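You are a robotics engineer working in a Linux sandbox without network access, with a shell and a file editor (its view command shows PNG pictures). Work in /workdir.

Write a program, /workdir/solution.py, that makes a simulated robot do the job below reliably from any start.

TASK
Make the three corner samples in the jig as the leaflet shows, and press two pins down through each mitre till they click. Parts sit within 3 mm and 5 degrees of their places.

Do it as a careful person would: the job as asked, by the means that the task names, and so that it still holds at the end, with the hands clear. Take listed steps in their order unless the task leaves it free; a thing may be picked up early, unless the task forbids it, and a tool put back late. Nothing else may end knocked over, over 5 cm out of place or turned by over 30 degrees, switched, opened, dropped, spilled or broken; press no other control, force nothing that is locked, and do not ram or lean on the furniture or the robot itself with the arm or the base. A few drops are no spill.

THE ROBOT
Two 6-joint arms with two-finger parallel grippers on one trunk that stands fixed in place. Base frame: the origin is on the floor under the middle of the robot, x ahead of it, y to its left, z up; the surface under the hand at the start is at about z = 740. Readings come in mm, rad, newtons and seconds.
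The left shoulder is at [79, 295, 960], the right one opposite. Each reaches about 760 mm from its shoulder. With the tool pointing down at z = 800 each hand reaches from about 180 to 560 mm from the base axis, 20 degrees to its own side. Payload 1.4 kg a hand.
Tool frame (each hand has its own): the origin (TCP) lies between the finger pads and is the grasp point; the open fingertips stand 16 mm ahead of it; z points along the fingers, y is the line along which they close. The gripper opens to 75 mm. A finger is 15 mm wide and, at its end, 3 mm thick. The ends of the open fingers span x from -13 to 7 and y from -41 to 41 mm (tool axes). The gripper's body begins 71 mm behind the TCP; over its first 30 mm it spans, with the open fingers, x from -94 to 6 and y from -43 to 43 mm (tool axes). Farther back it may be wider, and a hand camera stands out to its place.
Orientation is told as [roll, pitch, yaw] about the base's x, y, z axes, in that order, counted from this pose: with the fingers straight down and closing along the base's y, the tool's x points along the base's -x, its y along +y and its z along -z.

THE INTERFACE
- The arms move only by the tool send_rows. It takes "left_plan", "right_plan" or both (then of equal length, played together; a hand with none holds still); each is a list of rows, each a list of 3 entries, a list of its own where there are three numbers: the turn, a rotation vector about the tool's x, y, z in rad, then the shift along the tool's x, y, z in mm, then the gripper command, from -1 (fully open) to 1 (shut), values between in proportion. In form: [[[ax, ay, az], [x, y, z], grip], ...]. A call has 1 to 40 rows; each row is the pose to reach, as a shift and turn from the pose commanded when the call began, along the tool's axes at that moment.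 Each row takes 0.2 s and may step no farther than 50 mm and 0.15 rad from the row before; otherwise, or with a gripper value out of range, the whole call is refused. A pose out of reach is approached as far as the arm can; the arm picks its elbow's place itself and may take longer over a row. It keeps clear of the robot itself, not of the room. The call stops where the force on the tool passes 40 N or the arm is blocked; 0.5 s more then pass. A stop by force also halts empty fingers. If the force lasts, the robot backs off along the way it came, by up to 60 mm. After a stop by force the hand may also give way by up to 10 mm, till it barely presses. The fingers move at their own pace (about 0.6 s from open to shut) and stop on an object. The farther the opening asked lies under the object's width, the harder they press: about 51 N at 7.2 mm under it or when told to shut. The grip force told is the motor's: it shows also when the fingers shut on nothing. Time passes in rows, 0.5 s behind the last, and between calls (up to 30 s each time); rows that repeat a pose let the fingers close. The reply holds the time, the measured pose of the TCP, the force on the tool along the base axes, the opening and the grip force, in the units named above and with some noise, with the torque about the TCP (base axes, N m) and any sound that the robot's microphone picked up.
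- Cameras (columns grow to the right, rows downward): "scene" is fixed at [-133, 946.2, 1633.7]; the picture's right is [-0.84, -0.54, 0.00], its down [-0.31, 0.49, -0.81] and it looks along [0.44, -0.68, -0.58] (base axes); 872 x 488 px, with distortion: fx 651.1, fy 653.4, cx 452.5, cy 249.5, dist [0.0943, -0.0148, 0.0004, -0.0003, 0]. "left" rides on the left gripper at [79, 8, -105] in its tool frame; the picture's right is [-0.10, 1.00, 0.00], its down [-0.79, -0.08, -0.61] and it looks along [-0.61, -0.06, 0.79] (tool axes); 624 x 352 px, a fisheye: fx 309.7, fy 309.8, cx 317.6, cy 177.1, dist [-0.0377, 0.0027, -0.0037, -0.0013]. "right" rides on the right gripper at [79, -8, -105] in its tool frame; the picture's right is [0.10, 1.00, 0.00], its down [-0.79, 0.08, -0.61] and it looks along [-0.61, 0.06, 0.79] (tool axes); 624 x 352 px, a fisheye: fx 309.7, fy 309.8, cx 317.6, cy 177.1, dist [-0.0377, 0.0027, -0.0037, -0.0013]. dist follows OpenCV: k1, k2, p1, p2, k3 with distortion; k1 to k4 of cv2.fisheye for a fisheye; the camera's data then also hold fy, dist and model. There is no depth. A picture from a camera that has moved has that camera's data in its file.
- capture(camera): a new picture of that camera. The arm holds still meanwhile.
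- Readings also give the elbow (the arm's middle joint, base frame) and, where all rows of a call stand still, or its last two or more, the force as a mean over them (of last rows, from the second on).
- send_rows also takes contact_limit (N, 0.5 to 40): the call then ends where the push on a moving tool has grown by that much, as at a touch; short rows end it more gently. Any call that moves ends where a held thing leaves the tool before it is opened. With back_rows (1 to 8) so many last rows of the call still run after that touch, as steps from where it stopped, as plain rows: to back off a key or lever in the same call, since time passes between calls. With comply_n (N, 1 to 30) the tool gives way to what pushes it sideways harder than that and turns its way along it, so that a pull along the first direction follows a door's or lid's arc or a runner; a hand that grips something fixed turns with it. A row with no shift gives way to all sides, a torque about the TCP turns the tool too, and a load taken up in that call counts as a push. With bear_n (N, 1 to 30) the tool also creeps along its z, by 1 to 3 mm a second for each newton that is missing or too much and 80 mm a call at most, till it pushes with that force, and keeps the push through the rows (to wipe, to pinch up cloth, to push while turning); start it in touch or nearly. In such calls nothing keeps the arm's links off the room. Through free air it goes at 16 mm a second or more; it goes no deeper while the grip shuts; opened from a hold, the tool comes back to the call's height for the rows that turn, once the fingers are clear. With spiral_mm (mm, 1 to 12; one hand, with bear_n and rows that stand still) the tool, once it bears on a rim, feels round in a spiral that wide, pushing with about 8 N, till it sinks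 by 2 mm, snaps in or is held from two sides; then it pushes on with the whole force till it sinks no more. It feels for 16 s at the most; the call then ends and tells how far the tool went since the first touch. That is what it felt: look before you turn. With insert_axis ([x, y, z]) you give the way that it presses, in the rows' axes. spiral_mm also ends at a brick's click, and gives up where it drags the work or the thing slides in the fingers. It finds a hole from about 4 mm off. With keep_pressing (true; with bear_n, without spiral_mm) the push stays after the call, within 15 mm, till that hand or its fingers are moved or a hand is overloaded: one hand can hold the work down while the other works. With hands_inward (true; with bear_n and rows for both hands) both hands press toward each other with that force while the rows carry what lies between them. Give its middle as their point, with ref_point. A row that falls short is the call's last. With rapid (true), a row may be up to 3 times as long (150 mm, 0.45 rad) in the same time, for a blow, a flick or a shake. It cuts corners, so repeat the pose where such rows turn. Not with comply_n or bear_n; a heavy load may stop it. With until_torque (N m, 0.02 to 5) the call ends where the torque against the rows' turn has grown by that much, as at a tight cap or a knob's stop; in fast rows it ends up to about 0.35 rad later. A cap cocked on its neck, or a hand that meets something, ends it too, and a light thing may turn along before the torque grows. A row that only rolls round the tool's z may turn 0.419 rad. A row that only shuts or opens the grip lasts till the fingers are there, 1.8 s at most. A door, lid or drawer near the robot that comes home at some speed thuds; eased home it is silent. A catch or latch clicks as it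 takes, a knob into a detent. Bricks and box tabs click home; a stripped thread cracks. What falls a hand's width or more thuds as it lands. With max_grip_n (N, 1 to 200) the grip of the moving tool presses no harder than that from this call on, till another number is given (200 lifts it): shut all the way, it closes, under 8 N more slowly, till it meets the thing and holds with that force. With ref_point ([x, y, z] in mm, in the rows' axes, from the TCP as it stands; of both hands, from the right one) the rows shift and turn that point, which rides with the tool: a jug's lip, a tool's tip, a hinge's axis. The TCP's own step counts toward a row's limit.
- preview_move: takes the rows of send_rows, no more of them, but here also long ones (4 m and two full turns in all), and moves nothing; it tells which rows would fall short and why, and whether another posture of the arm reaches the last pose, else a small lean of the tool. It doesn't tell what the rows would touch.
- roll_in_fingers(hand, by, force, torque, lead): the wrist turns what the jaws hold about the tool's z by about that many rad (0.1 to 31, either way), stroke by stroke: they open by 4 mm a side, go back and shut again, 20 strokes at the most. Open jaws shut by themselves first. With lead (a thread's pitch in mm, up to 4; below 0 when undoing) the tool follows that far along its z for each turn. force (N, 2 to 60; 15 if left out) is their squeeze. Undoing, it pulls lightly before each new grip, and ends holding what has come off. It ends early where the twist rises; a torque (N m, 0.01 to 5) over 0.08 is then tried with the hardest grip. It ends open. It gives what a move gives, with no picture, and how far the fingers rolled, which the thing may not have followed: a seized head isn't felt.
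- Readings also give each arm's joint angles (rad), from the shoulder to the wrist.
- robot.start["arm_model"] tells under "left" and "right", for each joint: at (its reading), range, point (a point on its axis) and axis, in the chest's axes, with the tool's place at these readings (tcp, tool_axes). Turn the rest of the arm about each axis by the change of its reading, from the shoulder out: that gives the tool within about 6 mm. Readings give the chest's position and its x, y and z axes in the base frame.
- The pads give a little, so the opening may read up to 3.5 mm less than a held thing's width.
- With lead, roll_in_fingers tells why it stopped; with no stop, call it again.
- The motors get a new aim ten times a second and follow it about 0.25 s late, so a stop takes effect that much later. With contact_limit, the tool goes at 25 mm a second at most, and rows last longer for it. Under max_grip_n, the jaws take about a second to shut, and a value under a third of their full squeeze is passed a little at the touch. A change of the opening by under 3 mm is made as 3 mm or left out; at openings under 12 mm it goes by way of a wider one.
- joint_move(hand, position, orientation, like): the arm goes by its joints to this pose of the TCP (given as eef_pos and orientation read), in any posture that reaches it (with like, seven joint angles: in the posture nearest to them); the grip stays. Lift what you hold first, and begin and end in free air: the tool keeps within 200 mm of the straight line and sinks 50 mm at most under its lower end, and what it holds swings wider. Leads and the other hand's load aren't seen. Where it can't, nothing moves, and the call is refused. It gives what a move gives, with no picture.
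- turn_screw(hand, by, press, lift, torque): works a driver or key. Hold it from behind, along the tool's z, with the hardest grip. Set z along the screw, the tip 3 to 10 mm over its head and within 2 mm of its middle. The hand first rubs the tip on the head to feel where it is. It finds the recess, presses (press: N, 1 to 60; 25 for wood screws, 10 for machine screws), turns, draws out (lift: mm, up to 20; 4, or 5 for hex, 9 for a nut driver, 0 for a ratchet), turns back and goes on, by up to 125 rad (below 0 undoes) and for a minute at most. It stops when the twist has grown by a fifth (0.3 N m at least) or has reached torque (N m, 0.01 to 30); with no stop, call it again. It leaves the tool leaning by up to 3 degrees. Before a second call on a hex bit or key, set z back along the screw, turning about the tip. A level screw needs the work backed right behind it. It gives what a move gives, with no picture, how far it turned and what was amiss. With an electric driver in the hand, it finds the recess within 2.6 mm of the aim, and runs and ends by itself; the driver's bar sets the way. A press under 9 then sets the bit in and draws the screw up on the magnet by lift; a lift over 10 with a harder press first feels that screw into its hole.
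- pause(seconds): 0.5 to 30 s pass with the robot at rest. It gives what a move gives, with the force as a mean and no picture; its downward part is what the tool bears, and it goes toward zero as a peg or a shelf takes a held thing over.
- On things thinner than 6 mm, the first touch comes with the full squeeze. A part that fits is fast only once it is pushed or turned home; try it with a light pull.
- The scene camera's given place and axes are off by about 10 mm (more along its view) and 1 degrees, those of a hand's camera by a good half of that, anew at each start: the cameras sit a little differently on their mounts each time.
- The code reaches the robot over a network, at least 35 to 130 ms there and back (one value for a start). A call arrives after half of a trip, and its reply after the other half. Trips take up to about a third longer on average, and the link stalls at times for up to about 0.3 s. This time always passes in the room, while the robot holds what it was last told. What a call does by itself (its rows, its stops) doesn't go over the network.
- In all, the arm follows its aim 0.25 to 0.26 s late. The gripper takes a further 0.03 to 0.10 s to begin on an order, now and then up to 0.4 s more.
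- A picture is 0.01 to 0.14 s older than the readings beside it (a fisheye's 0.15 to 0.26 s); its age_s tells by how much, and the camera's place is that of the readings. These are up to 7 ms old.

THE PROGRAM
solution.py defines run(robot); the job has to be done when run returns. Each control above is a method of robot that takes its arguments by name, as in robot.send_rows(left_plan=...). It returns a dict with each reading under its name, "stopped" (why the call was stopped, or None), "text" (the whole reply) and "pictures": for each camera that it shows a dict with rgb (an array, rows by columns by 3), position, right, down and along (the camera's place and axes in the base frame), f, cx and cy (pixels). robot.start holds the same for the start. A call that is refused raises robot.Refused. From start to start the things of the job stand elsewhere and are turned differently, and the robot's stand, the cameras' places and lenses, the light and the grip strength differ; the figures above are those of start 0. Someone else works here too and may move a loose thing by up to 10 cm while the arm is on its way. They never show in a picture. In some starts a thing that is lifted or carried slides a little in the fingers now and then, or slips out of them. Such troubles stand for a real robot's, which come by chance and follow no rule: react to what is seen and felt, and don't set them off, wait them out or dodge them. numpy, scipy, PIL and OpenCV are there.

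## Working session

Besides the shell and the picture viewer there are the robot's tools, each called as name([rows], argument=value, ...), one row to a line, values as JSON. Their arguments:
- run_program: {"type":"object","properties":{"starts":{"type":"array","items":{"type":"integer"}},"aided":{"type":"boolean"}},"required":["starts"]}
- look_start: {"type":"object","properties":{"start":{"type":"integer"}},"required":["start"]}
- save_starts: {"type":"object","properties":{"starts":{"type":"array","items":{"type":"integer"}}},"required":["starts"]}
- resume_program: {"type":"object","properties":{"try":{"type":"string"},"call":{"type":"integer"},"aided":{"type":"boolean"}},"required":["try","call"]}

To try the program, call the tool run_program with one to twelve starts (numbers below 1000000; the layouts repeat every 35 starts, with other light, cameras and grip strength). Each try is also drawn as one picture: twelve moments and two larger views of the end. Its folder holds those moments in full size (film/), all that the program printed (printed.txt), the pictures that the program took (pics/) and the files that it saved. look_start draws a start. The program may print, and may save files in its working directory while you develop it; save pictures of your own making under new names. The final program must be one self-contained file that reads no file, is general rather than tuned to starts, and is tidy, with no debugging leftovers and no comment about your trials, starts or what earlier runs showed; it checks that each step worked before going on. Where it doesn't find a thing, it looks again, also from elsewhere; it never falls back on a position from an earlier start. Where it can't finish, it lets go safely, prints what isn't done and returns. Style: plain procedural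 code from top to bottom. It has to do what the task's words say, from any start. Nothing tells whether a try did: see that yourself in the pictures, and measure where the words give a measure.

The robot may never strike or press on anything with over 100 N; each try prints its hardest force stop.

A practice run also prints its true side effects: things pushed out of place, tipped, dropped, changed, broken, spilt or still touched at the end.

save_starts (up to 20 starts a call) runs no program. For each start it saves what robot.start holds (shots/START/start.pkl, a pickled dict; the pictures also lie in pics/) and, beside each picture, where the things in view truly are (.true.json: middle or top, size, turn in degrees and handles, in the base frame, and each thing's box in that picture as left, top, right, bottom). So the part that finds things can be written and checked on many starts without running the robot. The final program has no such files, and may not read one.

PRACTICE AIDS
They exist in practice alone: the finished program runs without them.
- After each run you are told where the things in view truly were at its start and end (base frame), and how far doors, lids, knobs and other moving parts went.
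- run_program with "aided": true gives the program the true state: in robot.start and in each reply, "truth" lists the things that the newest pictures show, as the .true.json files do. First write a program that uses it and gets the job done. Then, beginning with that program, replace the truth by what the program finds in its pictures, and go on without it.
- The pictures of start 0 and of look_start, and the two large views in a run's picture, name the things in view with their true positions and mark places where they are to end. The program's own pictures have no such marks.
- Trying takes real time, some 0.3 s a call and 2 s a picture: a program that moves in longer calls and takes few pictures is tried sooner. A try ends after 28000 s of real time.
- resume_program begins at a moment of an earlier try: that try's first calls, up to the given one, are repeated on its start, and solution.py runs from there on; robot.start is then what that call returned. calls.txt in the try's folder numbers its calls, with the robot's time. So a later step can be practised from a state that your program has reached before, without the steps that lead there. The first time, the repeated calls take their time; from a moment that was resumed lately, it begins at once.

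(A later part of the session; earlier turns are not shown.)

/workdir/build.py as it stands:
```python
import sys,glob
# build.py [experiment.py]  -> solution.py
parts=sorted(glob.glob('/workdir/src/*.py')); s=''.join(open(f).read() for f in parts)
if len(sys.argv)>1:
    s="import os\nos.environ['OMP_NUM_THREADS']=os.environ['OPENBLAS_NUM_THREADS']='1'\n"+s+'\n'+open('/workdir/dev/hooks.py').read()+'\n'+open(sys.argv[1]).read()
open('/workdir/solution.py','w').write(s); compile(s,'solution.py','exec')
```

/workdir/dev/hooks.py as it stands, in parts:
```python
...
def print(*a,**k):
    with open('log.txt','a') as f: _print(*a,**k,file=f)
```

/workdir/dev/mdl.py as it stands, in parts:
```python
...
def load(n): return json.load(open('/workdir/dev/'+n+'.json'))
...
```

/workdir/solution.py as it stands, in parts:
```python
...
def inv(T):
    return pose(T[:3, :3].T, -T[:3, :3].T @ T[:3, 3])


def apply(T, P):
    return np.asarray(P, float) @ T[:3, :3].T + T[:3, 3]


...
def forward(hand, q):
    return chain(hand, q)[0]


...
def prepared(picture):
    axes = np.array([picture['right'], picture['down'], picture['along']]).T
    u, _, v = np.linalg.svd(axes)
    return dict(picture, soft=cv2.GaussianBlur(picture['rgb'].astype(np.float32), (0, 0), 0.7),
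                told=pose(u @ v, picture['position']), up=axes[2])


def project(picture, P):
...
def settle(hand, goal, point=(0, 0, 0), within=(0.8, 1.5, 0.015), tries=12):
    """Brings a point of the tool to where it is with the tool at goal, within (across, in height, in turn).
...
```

```bash
cd /workdir
python - <<'E'
import json,glob,numpy as np
for s in (0,1,2,7,12,14,23,31):
    t={}
    for f in glob.glob(f'shots/{s}/pics/*.true.json'):
        for x in json.load(open(f))['things']: t[x['name']]=x
    b=np.array(t['corner sample job board']['centre'])
    print(s,[(k,(np.array(x['centre'])-b*[1,1,0]).tolist(),x['size'],x['yaw'],x['tilt']) for k,x in t.items() if 'leg' not in k and 'corner' not in k and 'jig' not in k])
E
cat > t13.py <<'E'
from solution import *
os.chdir('tmp'); ims=[]
for s,b in ((7,(480,18)),(14,(580,68))):
    st=pickle.load(open(f'../shots/{s}/start.pkl','rb')); p=prepared(st['pictures']['scene']); im=np.ascontiguousarray(p['rgb'][:,:,::-1]); im=cv2.resize(im,None,fx=1.7,fy=1.7)
    def seg(a,c,col):
        P=project(p,apply(inv(p['told']),np.linspace(a,c,40)))*1.7; cv2.polylines(im,[P.astype(np.int32)],False,col,1,cv2.LINE_AA)
    for x in(0,100,140): seg([x,-400,960],[x,400,960],(0,255,255))
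    for y in(-400,400): seg([0,y,960],[140,y,960],(0,255,255))
    for x in(200,250,300,350,400): seg([b[0]+x,b[1]-400,740],[b[0]+x,b[1]+400,740],(0,0,255))
    ims.append(im)
cv2.imwrite('../v/a.png',np.vstack(ims))
E
python t13.py
```

```text
0 [('keepsake button', [-147.0, 520.0, 750.0], [24.0, 24.0, 17.0], -90.0, 0)]
1 [('keepsake button', [-147.0, 520.0, 750.0], [24.0, 24.0, 17.0], -90.0, 0)]
2 []
7 []
12 [('keepsake button', [-147.0, 520.0, 750.0], [24.0, 24.0, 17.0], -90.0, 0)]
14 []
23 [('leaflet', [327.0, -50.0, 873.0], [420.0, 193.0, 265.0], -101.0, 0), ('keepsake button', [-147.0, 520.0, 750.0], [24.0, 24.0, 17.0], -90.0, 0)]
31 [('keepsake button', [-148.0, 520.0, 750.0], [24.0, 24.0, 17.0], -89.0, 0), ('peg holder', [-147.0, 580.0, 744.0], [160.0, 24.0, 9.0], -90.0, 0), ('keepsake plate', [-147.0, 620.0, 750.0], [64.0, 20.0, 17.0], -90.0, 0)]
```

View /workdir/v/a.png

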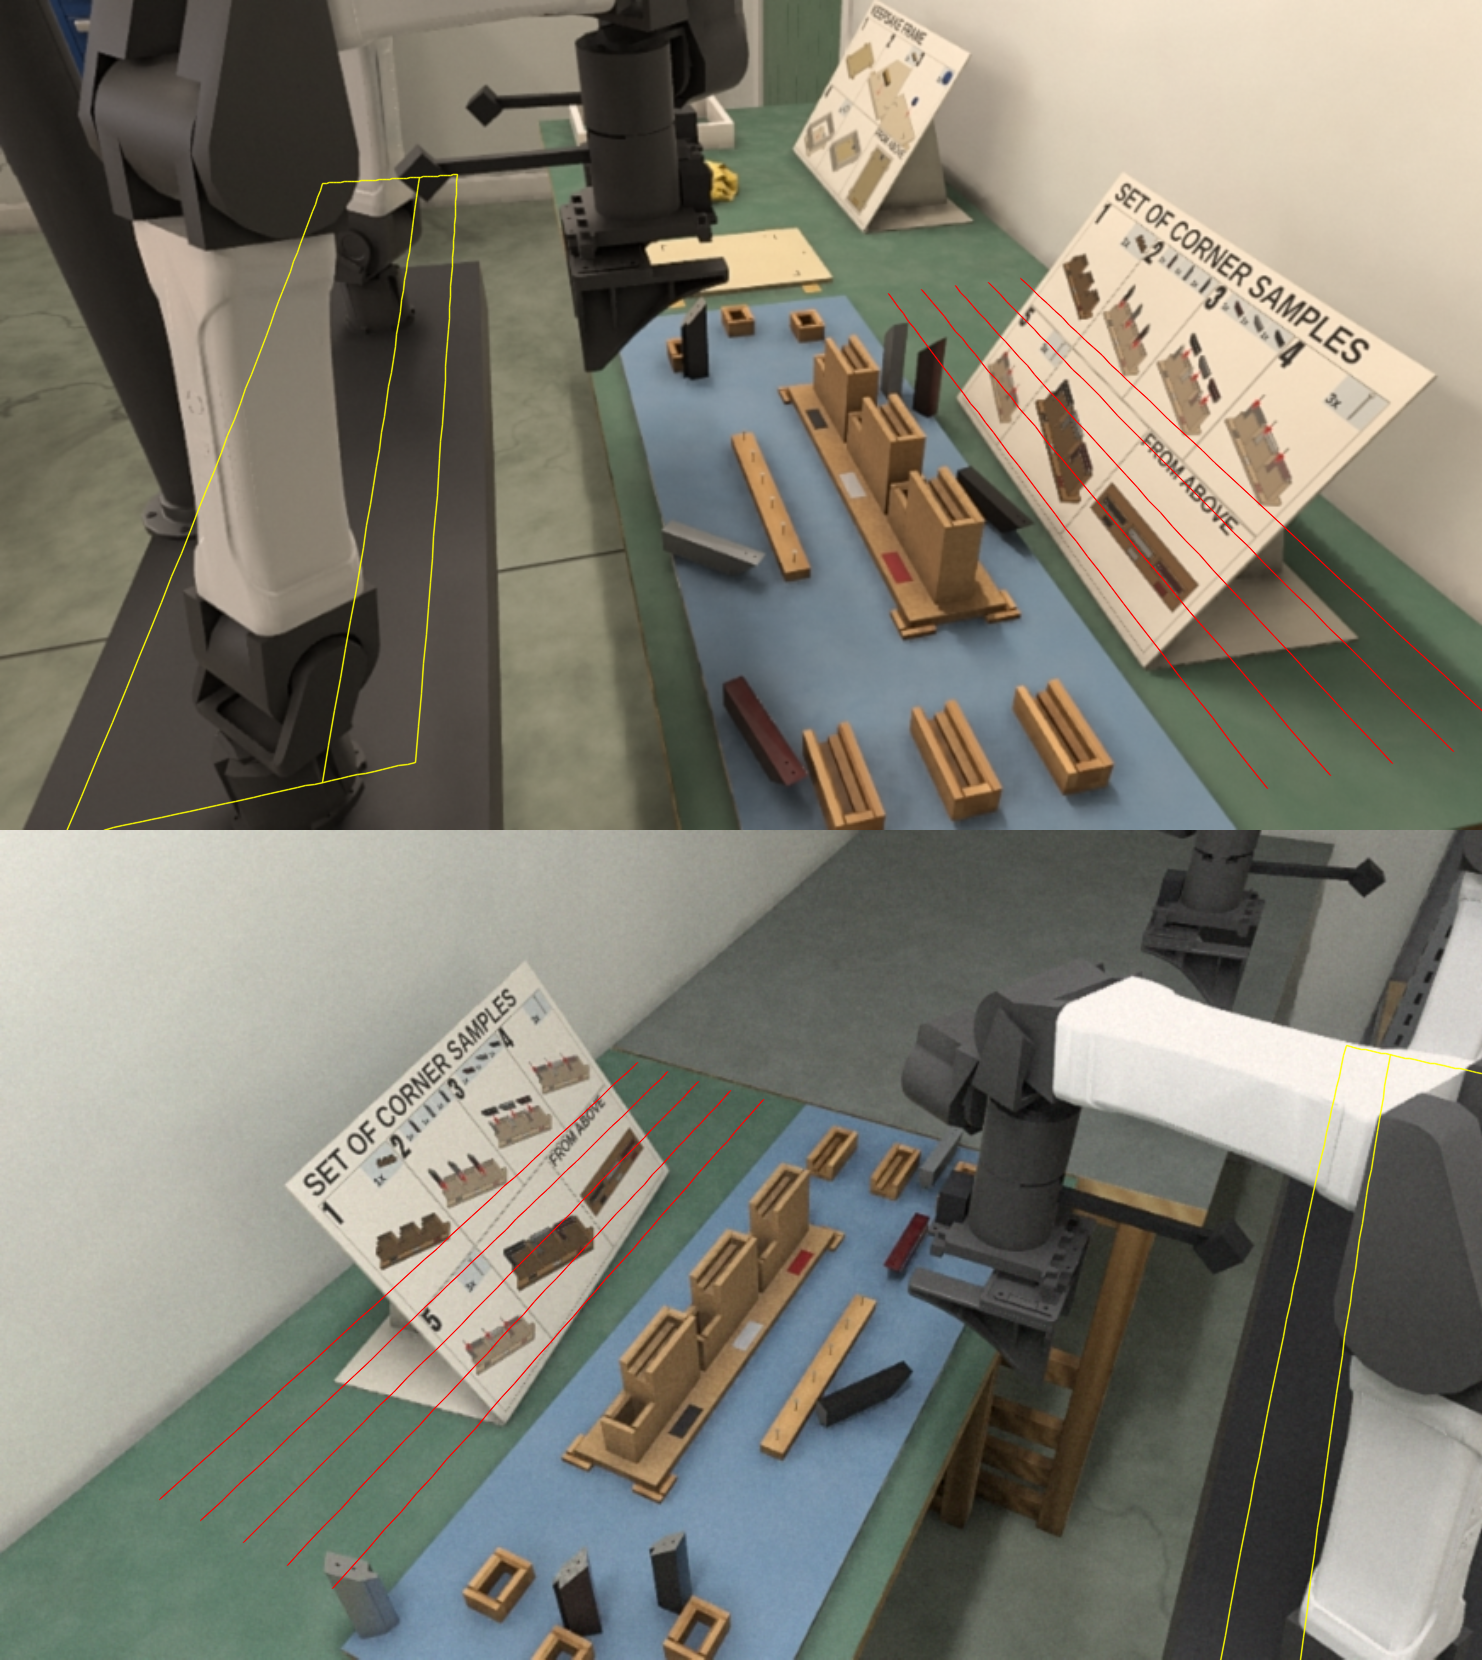

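```bash
cd /workdir && ls && wc -l src/* dev/hooks.py && cat src/a_geom.py
```

```text
L
build.py
dev
exp
k0.py
k1.py
k2.py
k3.py
lst.py
mont.py
mp.py
pics
runs
shots
solution.py
src
start0
t1.py
t10.py
t11.py
t12.py
t13.py
t2.py
t3.py
t4.py
t5.py
t6.py
t7.py
t8.py
t9.py
tmp
up.py
v
zz.py
  167 src/a_geom.py
  207 src/b_vision.py
   90 src/c_models.py
  312 src/d_arm.py
   22 dev/hooks.py
  798 total
"""Makes three mitred corner samples in the pinning jig and pins them.

Lengths are in mm. The world frame is the job board's: its origin is the middle of the board's top, x points away
from the robot and y to the robot's left. Every picture of a hand's camera is matched against a solid model of the
board, which tells where the hand truly is; legs and pins are measured in the same pictures.
"""
import cv2
import numpy as np
from scipy.spatial import ConvexHull
from scipy.spatial.transform import Rotation

S = {}  # all that the program knows about the robot and the job
HANDS = ('left', 'right')
SIDE = {'left': 1.0, 'right': -1.0}
EYE = np.eye(4)
UP = np.array([0.0, 0.0, 1.0])


# ---------------------------------------------------------------- poses

def rot_x(a):
    c, s = np.cos(a), np.sin(a)
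    return np.array([[1, 0, 0], [0, c, -s], [0, s, c]])


def rot_y(a):
    c, s = np.cos(a), np.sin(a)
    return np.array([[c, 0, s], [0, 1, 0], [-s, 0, c]])


def rot_z(a):
    c, s = np.cos(a), np.sin(a)
    return np.array([[c, -s, 0], [s, c, 0], [0, 0, 1]])


def rot_vec(w):
    return cv2.Rodrigues(np.array(w, float))[0]


def vec_of(R):
    return Rotation.from_matrix(R).as_rotvec()


def pose(R, p=(0, 0, 0)):
    T = np.eye(4)
    T[:3, :3], T[:3, 3] = R, p
    return T


def shift(p):
    return pose(np.eye(3), p)


def inv(T):
    return pose(T[:3, :3].T, -T[:3, :3].T @ T[:3, 3])


def apply(T, P):
    return np.asarray(P, float) @ T[:3, :3].T + T[:3, 3]


def twist(x):
    return pose(rot_vec(x[3:]), x[:3])


def untwist(T):
    return np.r_[T[:3, 3], vec_of(T[:3, :3])]


def nudged(T, x):
    """T shifted by x[:3] and turned about its own origin by x[3:], both in the outer axes."""
    return pose(rot_vec(x[3:]) @ T[:3, :3], T[:3, 3] + x[:3])


def offset(T, base):
    """The x with nudged(base, x) == T."""
    return np.r_[T[:3, 3] - base[:3, 3], vec_of(T[:3, :3] @ base[:3, :3].T)]


def turned_about(point, w):
    R = rot_vec(w)
    return pose(R, point - R @ point)


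def norm(v):
    return np.linalg.norm(v, axis=-1)


def unit(v):
    v = np.asarray(v, float)
    return v / (norm(v)[..., None] + 1e-12)


def grid(*axes):
    return np.stack(np.meshgrid(*axes, indexing='ij'), -1).reshape(-1, len(axes))


def firmness(*spread):
    return np.diag(1 / np.array(spread, float) ** 2)


# ---------------------------------------------------------------- the arms' geometry

DOWN = np.diag([-1.0, 1.0, -1.0])
JOINT_LOW = np.array([-2.583, -1.536, 0.40, -1.536, 0.035, -2.059])
JOINT_HIGH = np.array([3.019, 2.059, 3.054, 1.536, 3.107, 2.059])
TCP_FROM_WRIST = np.array([44, 0, 166.3])


def tool_pose(p, yaw=0.0, pitch=0.0):
    """Fingers down, leant away from the robot by pitch and then turned about the vertical by yaw."""
    return pose(rot_z(yaw) @ rot_y(-pitch) @ DOWN, p)


def chain(hand, q):
    """The tool's pose in the base frame, and a point on each joint's axis with that axis."""
    s = -SIDE[hand]
    A = rot_z(s * q[0])
    foot = np.array([60, -s * 300, 960.0])
    shoulder = foot + A @ [20, 0, 0]
    elbow = shoulder + A @ rot_y(q[1]) @ [0, 0, 264]
    cuff = elbow + A @ rot_y(q[1] + q[2] - np.pi / 2) @ [245, 0, 60]
    D = A @ rot_y(q[1] + q[2] + q[3] - np.pi)
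    wrist = cuff + D @ [0, 0, -74]
    F = D @ rot_x(-s * (q[4] - np.pi / 2))
    R = F @ rot_z(-s * q[5]) @ DOWN
    axes = np.array([s * A[:, 2], A[:, 1], A[:, 1], A[:, 1], -s * D[:, 0], -s * F[:, 2]])
    return pose(R, wrist + R @ TCP_FROM_WRIST), np.array([foot, shoulder, elbow, cuff, wrist, wrist]), axes


def forward(hand, q):
    return chain(hand, q)[0]


def inverse(hand, T):
    """Joint angles for a tool pose in the base frame; None if the arm is too short."""
    s = -SIDE[hand]
    wrist = T[:3, 3] - T[:3, :3] @ TCP_FROM_WRIST - [60, -s * 300, 960]
    heading = np.arctan2(wrist[1], wrist[0])
    A = rot_z(-heading)
    M = A @ T[:3, :3] @ DOWN
    lean = np.arctan2(M[0, 2], M[2, 2])
    x, _, z = A @ wrist + [74 * np.sin(lean) - 20, 0, 74 * np.cos(lean)]
    r, fore = np.hypot(x, z), np.hypot(245, 60)
    if not 60 < r < 263.9 + fore:
        return None
    q1 = np.arctan2(x, z) - np.arccos((r * r + 264 ** 2 - fore ** 2) / (2 * r * 264))
    q2 = np.arccos((r * r - 264 ** 2 - fore ** 2) / (2 * 264 * fore)) + np.arctan2(60, 245)
    return np.array([s * heading, q1, q2, lean + np.pi - q1 - q2,
                     np.pi / 2 - s * np.arcsin(np.clip(-M[1, 2], -1, 1)), -s * np.arctan2(M[1, 0], M[1, 1])])


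def joint_margin(q):
    return -1.0 if q is None else min((q - JOINT_LOW).min(), (JOINT_HIGH - q).min())


def jacobian(hand, q, point=(0, 0, 0)):
    """How a point of the tool moves, and the tool turns, with each joint (base axes)."""
    T, points, axes = chain(hand, q)
    return np.vstack([np.cross(axes, apply(T, point) - points).T, axes.T])


def gravity_torques(hand, q):
    T, points, axes = chain(hand, q)
    centres = np.array([points[1:3].mean(0), points[2:4].mean(0), points[3], points[4], apply(T, [-40, 0, -100])])
    weights = np.outer([1.4, 1.0, 0.45, 0.4, 0.65], -9.81e-3 * UP)
    return np.array([axes[j] @ np.cross(centres - points[j], weights)[max(j - 1, 0):].sum(0) for j in range(6)])
```

```bash
cd /workdir && cat src/b_vision.py src/c_models.py
```

```text
# ---------------------------------------------------------------- solids, as the cameras see them

COLOURS = {'blue': (115, 145, 178), 'green': (95, 135, 112), 'wood': (190, 150, 100), 'black': (55, 55, 57),
           'grey': (128, 130, 134), 'red': (110, 52, 58), 'cut': (135, 130, 120), 'hand': (62, 60, 60),
           'grey patch': (170, 170, 175), 'red patch': (165, 55, 60), 'unknown': (120, 120, 120)}
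MATERIAL = {name: k for k, name in enumerate(COLOURS)}
LOG_COLOUR = np.log(np.array(list(COLOURS.values()), float))


def box(x0, x1, y0, y1, z0, z1):
    return grid([x0, x1], [y0, y1], [z0, z1]).astype(float)


def prism(axis, a0, a1, profile):
    return np.array([np.insert(np.array(p, float), axis, a) for a in (a0, a1) for p in profile])


def make_body(solids, step=5.0):
    """From convex solids (corners, material): their planes, and points along the edges that show."""
    planes, points, directions, materials = [], [], [], []
    for corners, material in solids:
        faces = []
        for face in ConvexHull(corners).equations:
            if not any(np.abs(face - known).max() < 1e-3 for known in faces):
                faces.append(face)
        faces = np.array(faces)
        planes.append(faces)
        on = np.abs(corners @ faces[:, :3].T + faces[:, 3]) < 2e-3
        for i, j in zip(*np.nonzero(np.tril(on.astype(int) @ on.T >= 2, -1))):
            along = corners[j] - corners[i]
            n = round(norm(along) / (step if norm(along) < 300 else 2 * step) + 0.3)
            points += [corners[i] + along * (k + 0.5) / n for k in range(n)]
            directions += [unit(along)] * n
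            materials += [material] * n
    most = max(len(faces) for faces in planes)
    planes = np.array([faces[np.arange(most) % len(faces)] for faces in planes])
    points, directions = np.array(points), np.array(directions)
    a = unit(np.cross(directions, [0.31, 0.53, 0.79]))
    b = np.cross(directions, a)
    buried = sum((depths(planes, points + 0.04 * (a * np.cos(t) + b * np.sin(t))) < 0).any(1)
                 for t in np.arange(36) * np.pi / 18)
    keep = (buried != 18) & (buried < 35) & (np.array(materials) != 'green')
    keep &= np.isin(np.arange(len(points)), np.unique(points.round(1), axis=0, return_index=True)[1])
    low, high = np.array([c.min(0) for c, _ in solids]), np.array([c.max(0) for c, _ in solids])
    return {'planes': planes, 'low': low, 'high': high, 'centre': (low + high) / 2, 'radius': norm(high - low) / 2,
            'material': np.array([[MATERIAL[m]] * most for _, m in solids]), 'points': points[keep],
            'directions': directions[keep], 'concave': buried[keep] > 18,
            'corners': np.vstack([c for c, _ in solids])}


def depths(planes, points):
    """For each point and convex solid, how far the point lies outside the solid's farthest face."""
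    flat = planes.reshape(-1, 4)
    return (points @ flat[:, :3].T + flat[:, 3]).reshape(len(points), *planes.shape[:2]).max(2)


def cast(items, rays):
    """The first hit of each ray among items (body, pose in the camera's frame): distance, item, material, normal."""
    distance, who = np.full(len(rays), np.inf), np.full(len(rays), -1)
    material, normal = np.full(len(rays), MATERIAL['unknown']), np.zeros((len(rays), 3))
    for k, (body, T) in enumerate(items):
        origin, local = inv(T)[:3, 3], rays @ T[:3, :3]
        centres = body['centre'] - origin
        ahead = local @ centres.T
        ray, solid = np.nonzero(((centres ** 2).sum(1) - ahead ** 2 < body['radius'] ** 2) & (ahead > -body['radius']))
        if not len(ray):
            continue
        planes = body['planes']
        rate = np.einsum('ikc,ic->ik', planes[solid, :, :3], local[ray])
        rate[np.abs(rate) < 1e-9] = 1e-9
        t = -(planes[:, :, :3] @ origin + planes[:, :, 3])[solid] / rate
        face = np.where(rate < 0, t, -np.inf).argmax(1)
        entry = t[np.arange(len(ray)), face]
        hit = np.nonzero((entry < np.where(rate > 0, t, np.inf).min(1)) & (entry > 0) & (entry < distance[ray]))[0]
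        hit = hit[np.argsort(-entry[hit])]
        distance[ray[hit]], who[ray[hit]] = entry[hit], k
        material[ray[hit]] = body['material'][solid[hit], face[hit]]
        normal[ray[hit]] = planes[solid[hit], face[hit], :3] @ T[:3, :3].T
    return distance, who, material, normal


def prepared(picture):
    axes = np.array([picture['right'], picture['down'], picture['along']]).T
    u, _, v = np.linalg.svd(axes)
    return dict(picture, soft=cv2.GaussianBlur(picture['rgb'].astype(np.float32), (0, 0), 0.7),
                told=pose(u @ v, picture['position']), up=axes[2])


def project(picture, P):
    k, r = picture['dist'], np.hypot(P[..., 0], P[..., 1]) + 1e-9
    if picture['model'] == 'fisheye':
        t = np.minimum(np.arctan2(r, P[..., 2]), 1.45)
        scale = t * np.polyval([k[3], k[2], k[1], k[0], 1], t * t) / r
    else:
        z = np.maximum(P[..., 2], 0.7 * r)
        scale = np.polyval([k[4], k[1], k[0], 1], (r / z) ** 2) / z
    return P[..., :2] * scale[..., None] * [picture['f'], picture['fy']] + [picture['cx'], picture['cy']]


def pixel_rays(picture, uv):
    focal = np.array([picture['f'], picture['fy']])
    a = (np.asarray(uv, float) - [picture['cx'], picture['cy']]) / focal
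    for _ in range(7):
        r = norm(a)[..., None] + 1e-9
        if picture['model'] == 'fisheye':
            rays = np.concatenate([a / r * np.sin(r), np.cos(r)], -1)
        else:
            rays = unit(np.concatenate([a, np.ones_like(r)], -1))
        a = a + 0.97 * (uv - project(picture, rays)) / focal
    return rays


def in_frame(picture, uv):
    height, width = picture['rgb'].shape[:2]
    inside = (np.abs(uv[..., 0] - width / 2) < width / 2 - 3) & (np.abs(uv[..., 1] - height / 2) < height / 2 - 3)
    return inside & ((picture['model'] != 'fisheye') | (norm(uv - [picture['cx'], picture['cy']]) < 297))


def sample(image, uv):
    flat = uv.reshape(-1, 2).astype(np.float32)
    padded = np.vstack([flat, np.zeros((1000 - len(flat) % 1000, 2), np.float32)]).reshape(-1, 1000, 2)
    values = cv2.remap(image, padded, None, cv2.INTER_LINEAR, borderMode=cv2.BORDER_REPLICATE)
    return values.reshape(-1, *image.shape[2:])[:len(flat)].reshape(uv.shape[:-1] + image.shape[2:])


def find_edges(picture, items, k, reach):
    """For the visible edge points of item k: the likeliest edges of the picture within reach pixels across them."""
    body, T = items[k]
    P = apply(T, body['points'])
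    index = np.nonzero(in_frame(picture, project(picture, P)))[0]
    index = index[cast(items, unit(P[index]))[0] > norm(P[index]) - 0.7]
    P, along = P[index], body['directions'][index] @ T[:3, :3].T
    uv, rays, across = project(picture, P), unit(P), np.cross(unit(P), along)
    tangent = unit(project(picture, P + 0.1 * along) - uv)
    normal = tangent[:, ::-1] * [1, -1]
    normal *= np.sign(((project(picture, P + 0.1 * across) - uv) * normal).sum(1))[:, None]

    # What the model shows on either side tells whether an edge is to be expected, and in which colours.
    distance, who, material, facing = [
        a.reshape(4, len(P), *a.shape[1:]) for a in
        cast(items, np.vstack([unit(rays + unit(across) * s / picture['f']) for s in (-2.2, -0.4, 0.4, 2.2)]))]
    alike = (material[1:] == material[:-1]) & (who[1:] == who[:-1])
    same_face = alike & (((facing[1:] * facing[:-1]).sum(2) > 0.99) | (who[1:] < 0))
    colour = LOG_COLOUR[material] + np.log(0.62 + 0.38 * np.clip(facing @ picture['up'], -0.3, 1))[..., None]
    expected, outline, clean = colour[2] - colour[1], material[1] != material[2], same_face[0] & same_face[2]
    unknown = (material[1:3] == MATERIAL['unknown']).any(0)
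    use = (norm(across) > 0.25) & ~same_face[1] & ((who == k) | (distance > 0.98 * norm(P) - 1)).all(0)
    use &= outline if reach > 8 or body.get('outline only') else clean | outline & alike[0] & alike[2]
    worth = np.where(outline, 1.0, np.where(np.abs(expected[:, 0]) > 0.15, 0.6, 0.3)) * np.where(clean, 1, 0.4)
    worth *= np.where(unknown, 0.4, 1) * np.where(body['concave'][index] & ~outline, 0.3, 1)
    index, uv, normal, tangent, expected, worth, unknown = [
        a[use] for a in (index, uv, normal, tangent, expected, worth, unknown)]

    g = 2 if reach < 8 else 1
    steps = np.arange(-(reach + 3) * g, (reach + 3) * g + 1) / g
    line = uv[:, None] + steps[:, None] * normal[:, None]
    profile = sum(sample(picture['soft'], line + t * tangent[:, None]) for t in (-1.5, 0, 1.5)) / 3
    slope = norm(profile[:, 2 * g:] - profile[:, :-2 * g])
    before, peak, after = [slope[:, g + d:slope.shape[1] - g + d] for d in (-1, 0, 1)]
    at = steps[2 * g:-2 * g] + np.clip((before - after) / np.minimum(before - 2 * peak + after, -1e-6), -1, 1) / 2 / g
    change = np.log(profile[:, 4 * g:] + 8) - np.log(profile[:, :-4 * g] + 8)
    light, light_due = change.mean(2), expected.mean(1)[:, None]
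    tint, tint_due = change - light[..., None], (expected - light_due)[:, None]
    likely = np.exp(-0.5 * (norm(tint - 0.8 * tint_due) / (0.13 + 0.3 * norm(tint_due))) ** 2)
    likely *= np.where((light * light_due < 0) & (np.abs(light_due) > 0.15) & (norm(tint_due) < 0.3), 0.15, 1)
    weight = np.where(unknown[:, None], 0.7, likely) * peak ** 2 / (peak ** 2 + 14.0 ** 2)
    weight *= (peak >= before) & (peak > after) & in_frame(picture, line[:, 2 * g:-2 * g])
    best = np.argsort(-weight, axis=1)[:, :4]
    return {'points': body['points'][index], 'normal': normal, 'worth': worth,
            'at': (uv * normal).sum(1)[:, None] + np.take_along_axis(at, best, 1),
            'weight': np.take_along_axis(weight, best, 1)}


def match_edges(picture, edges, T, sigma):
    """Each edge point's place across its edge, its miss in pixels and its weight, with the body at T."""
    place = (project(picture, apply(T, edges['points'])) * edges['normal']).sum(1)
    miss = edges['at'] - place[:, None]
    weight = edges['weight'] / (1 + (miss / sigma) ** 2 / 2) ** 2
    best = np.arange(len(place)), weight.argmax(1)
    return place, miss[best], weight[best] * edges['worth']


def refine(X, views, prior, reaches):
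    """Moves the pose X till the model's edges lie on the pictures' edges.

    views(X) lists (picture, items in its camera's frame, the items that count); prior is the firmness of X as given.
    Gives the pose, the share of the expected edges that was found, how much was expected, and the firmness gained.
    """
    start = X
    for reach in reaches:
        found = [(v, k, find_edges(picture, items, k, reach))
                 for v, (picture, items, counted) in enumerate(views(X)) for k in counted]
        for sigma in np.geomspace(reach / 1.5, max(0.55, reach / 5), 4):
            now, varied = views(X), [views(X @ twist(x)) for x in np.eye(6) * 1e-4]
            gained, pull, share, due = np.zeros((6, 6)), np.zeros(6), 0.0, 1e-6
            for v, k, edges in found:
                picture = now[v][0]
                place, miss, weight = match_edges(picture, edges, now[v][1][k][1], sigma)
                moved = project(picture, np.array([apply(other[v][1][k][1], edges['points']) for other in varied]))
                J = ((moved * edges['normal']).sum(2) - place) / 1e-4
                gained += (J * weight) @ J.T / sigma ** 2
                pull += (J * weight) @ miss / sigma ** 2
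                share, due = share + weight.sum(), due + edges['worth'].sum()
            X = X @ twist(np.linalg.solve(gained + prior, pull - prior @ untwist(inv(start) @ X)))
    return {'pose': X, 'score': share / due, 'due': due, 'gained': gained}


# ---------------------------------------------------------------- the things of the job

LEG_COLOURS = ('red', 'grey', 'black')
STATION_Y = {'red': -125.0, 'grey': 0.0, 'black': 125.0}
JIG_X = 60.4
POCKET_RIM, CHANNEL_RIM, SAMPLE_TOP = 56.4, 98.7, 111.5
HOLES_Y = (43.0, 34.0)  # along a lying leg, from its middle
PIN_PLACES = [np.array([-60.0, 100.0 - 40 * k, 25.0]) for k in range(6)]  # the tops of their heads
PIN_LENGTH = 25.0
LEG_PROFILE = ([(0, 0), (23.8, 0), (23.8, 15.4), (20.6, 17.5), (0, 17.9)],
               [(23.8, 7.5), (29.8, 7.5), (29.8, 11), (23.8, 15.4)])  # (from the outer face, from the back)


def wall(axis, a0, a1, inner, outer, z0, z1):
    """A wall along an axis, with a lead-in on its inner side."""
    lead = inner + 2.1 * np.sign(outer - inner)
    return prism(axis, a0, a1, [(inner, z0), (outer, z0), (outer, z1), (lead, z1), (inner, z1 - 2.3)])


def board_body():
    wood = [box(-71.8, -47.6, -112.2, 112.2, 0, 11.6)]
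    for x, inward in ((6.1, 1), (114.4, -1)):
        for s in (1, -1):
            wood += [box(x, x + 30.3 * inward, 204.2 * s, 198.9 * s, 0, 5.7),
                     box(x, x + 5.3 * inward, 198.9 * s, 173.9 * s, 0, 5.7)]
    for x, y in ((-90, 300), (-5, 370), (80, 335)):
        for s in (1, -1):
            wood += [wall(0, x - 17.4, x + 17.4, y + 15.1 * s, y + 23.1 * s, 0, 21.8),
                     wall(1, y - 15.1, y + 15.1, x + 9.4 * s, x + 17.4 * s, 0, 21.8),
                     wall(1, -368.2, -290.5, x + 0.4 + 9.4 * s, x + 0.4 + 17.4 * s, 0, 24.7)]
        wood += [wall(0, x - 9, x + 9.8, -360.2, -368.2, 0, 24.7), box(x - 9, x + 9.8, -360.2, -290.5, 0, 7.1),
                 box(x + 2.3, x + 9.8, -360.2, -290.5, 7.1, 13.4)]
    flat = [(box(-164.5, 164.5, -429.6, 429.6, -9, 0), 'blue'), (box(-215, 420, -440, 440, -40, -9), 'green')]
    return make_body(flat + [(corners, 'wood') for corners in wood])


def jig_body():
    x, half, outer = JIG_X, 9.43, 17.4
    wood, patches = [box(15.5, 104.7, -194.9, 194.9, 0, 11.4)], []
    for colour, y in STATION_Y.items():
        wood += [wall(0, x - outer, x + outer, y + 50.3, y + 58.2, 11.4, POCKET_RIM),
                 box(x - outer, x + outer, y - 57.9, y + 19.7, 11.4, 81.4),
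                 box(x + 1.95, x + half, y - 50, y + 19.7, 81.4, 87.3),
                 wall(0, x - half, x + half, y - 50, y - 57.9, 81.4, CHANNEL_RIM)]
        for s in (1, -1):
            wood += [wall(1, y + 19.7, y + 50.3, x + half * s, x + outer * s, 11.4, POCKET_RIM),
                     wall(1, y - 57.9, y + 19.7, x + half * s, x + outer * s, 81.4, CHANNEL_RIM)]
        patches.append((box(20.5, 36.5, y - 25, y + 15, 11.4, 11.7), 'black' if colour == 'black' else colour + ' patch'))
    return make_body([(corners, 'wood') for corners in wood] + patches)


def leg_body(kind, colour):
    """A leg about its middle, with the axes that it has in the jig."""
    order = [0, 1, 2] if kind == 'upright' else [0, 2, 1]
    body = make_body([(np.array([(9 - v, 15 - u, a) for u, v in part for a in (-50, 50 - u)])[:, order], colour)
                      for part in LEG_PROFILE], step=2.5)
    body['material'][np.abs(body['planes'][:, :, order[2]]) > 0.5] = MATERIAL['cut']
    return body


def seat(leg):
    """Where a leg belongs."""
    y = STATION_Y[leg['colour']]
    middle = (JIG_X, y + 35, SAMPLE_TOP - 50) if leg['kind'] == 'upright' else (JIG_X, y, SAMPLE_TOP - 15)
    return S['jig'] @ shift(middle)


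def finger_body(side):
    # Each section: z, the near and the far edge's x, the pad's y at those edges, and the back's y.
    sections = [(16, 6.5, -5.9, 0, 0, 2.8), (-10.7, 6.4, -28.5, 0, 0.7, 7.6), (-40.7, 6.5, -56.3, 1.4, 2.8, 20),
                (-53, 6.8, -80, 2, 3.6, 23.2)]
    rings = [np.array([(near, a, z), (near, back, z), (far, b, z), (far, b + 0.7 * (back - a), z)]) * [1, side, 1]
             for z, near, far, a, b, back in sections]
    return dict(make_body([(np.vstack(pair), 'hand') for pair in zip(rings, rings[1:])], step=2.5), **{'outline only': True})


def build_models():
    S['board body'], S['jig body'] = board_body(), jig_body()
    S['leg body'] = {(kind, colour): leg_body(kind, colour) for kind in ('upright', 'lying') for colour in LEG_COLOURS}
    S['finger body'] = {side: finger_body(side) for side in (1, -1)}
    S['root body'] = {side: make_body([(box(-94, 9, 2 * side, 25 * side, -75, -53.01), 'hand')], 8) for side in (1, -1)}
    S['palm body'] = make_body([(box(-96, 14, -50, 50, -100, -66), 'hand')], 8)


def hand_items(T, gap):
    """The fingers, their roots and the palm of a tool at T."""
    return [(S[part][side], T @ shift((0, side * gap / 2, 0))) for part in ('finger body', 'root body')
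            for side in (1, -1)] + [(S['palm body'], T)]
```

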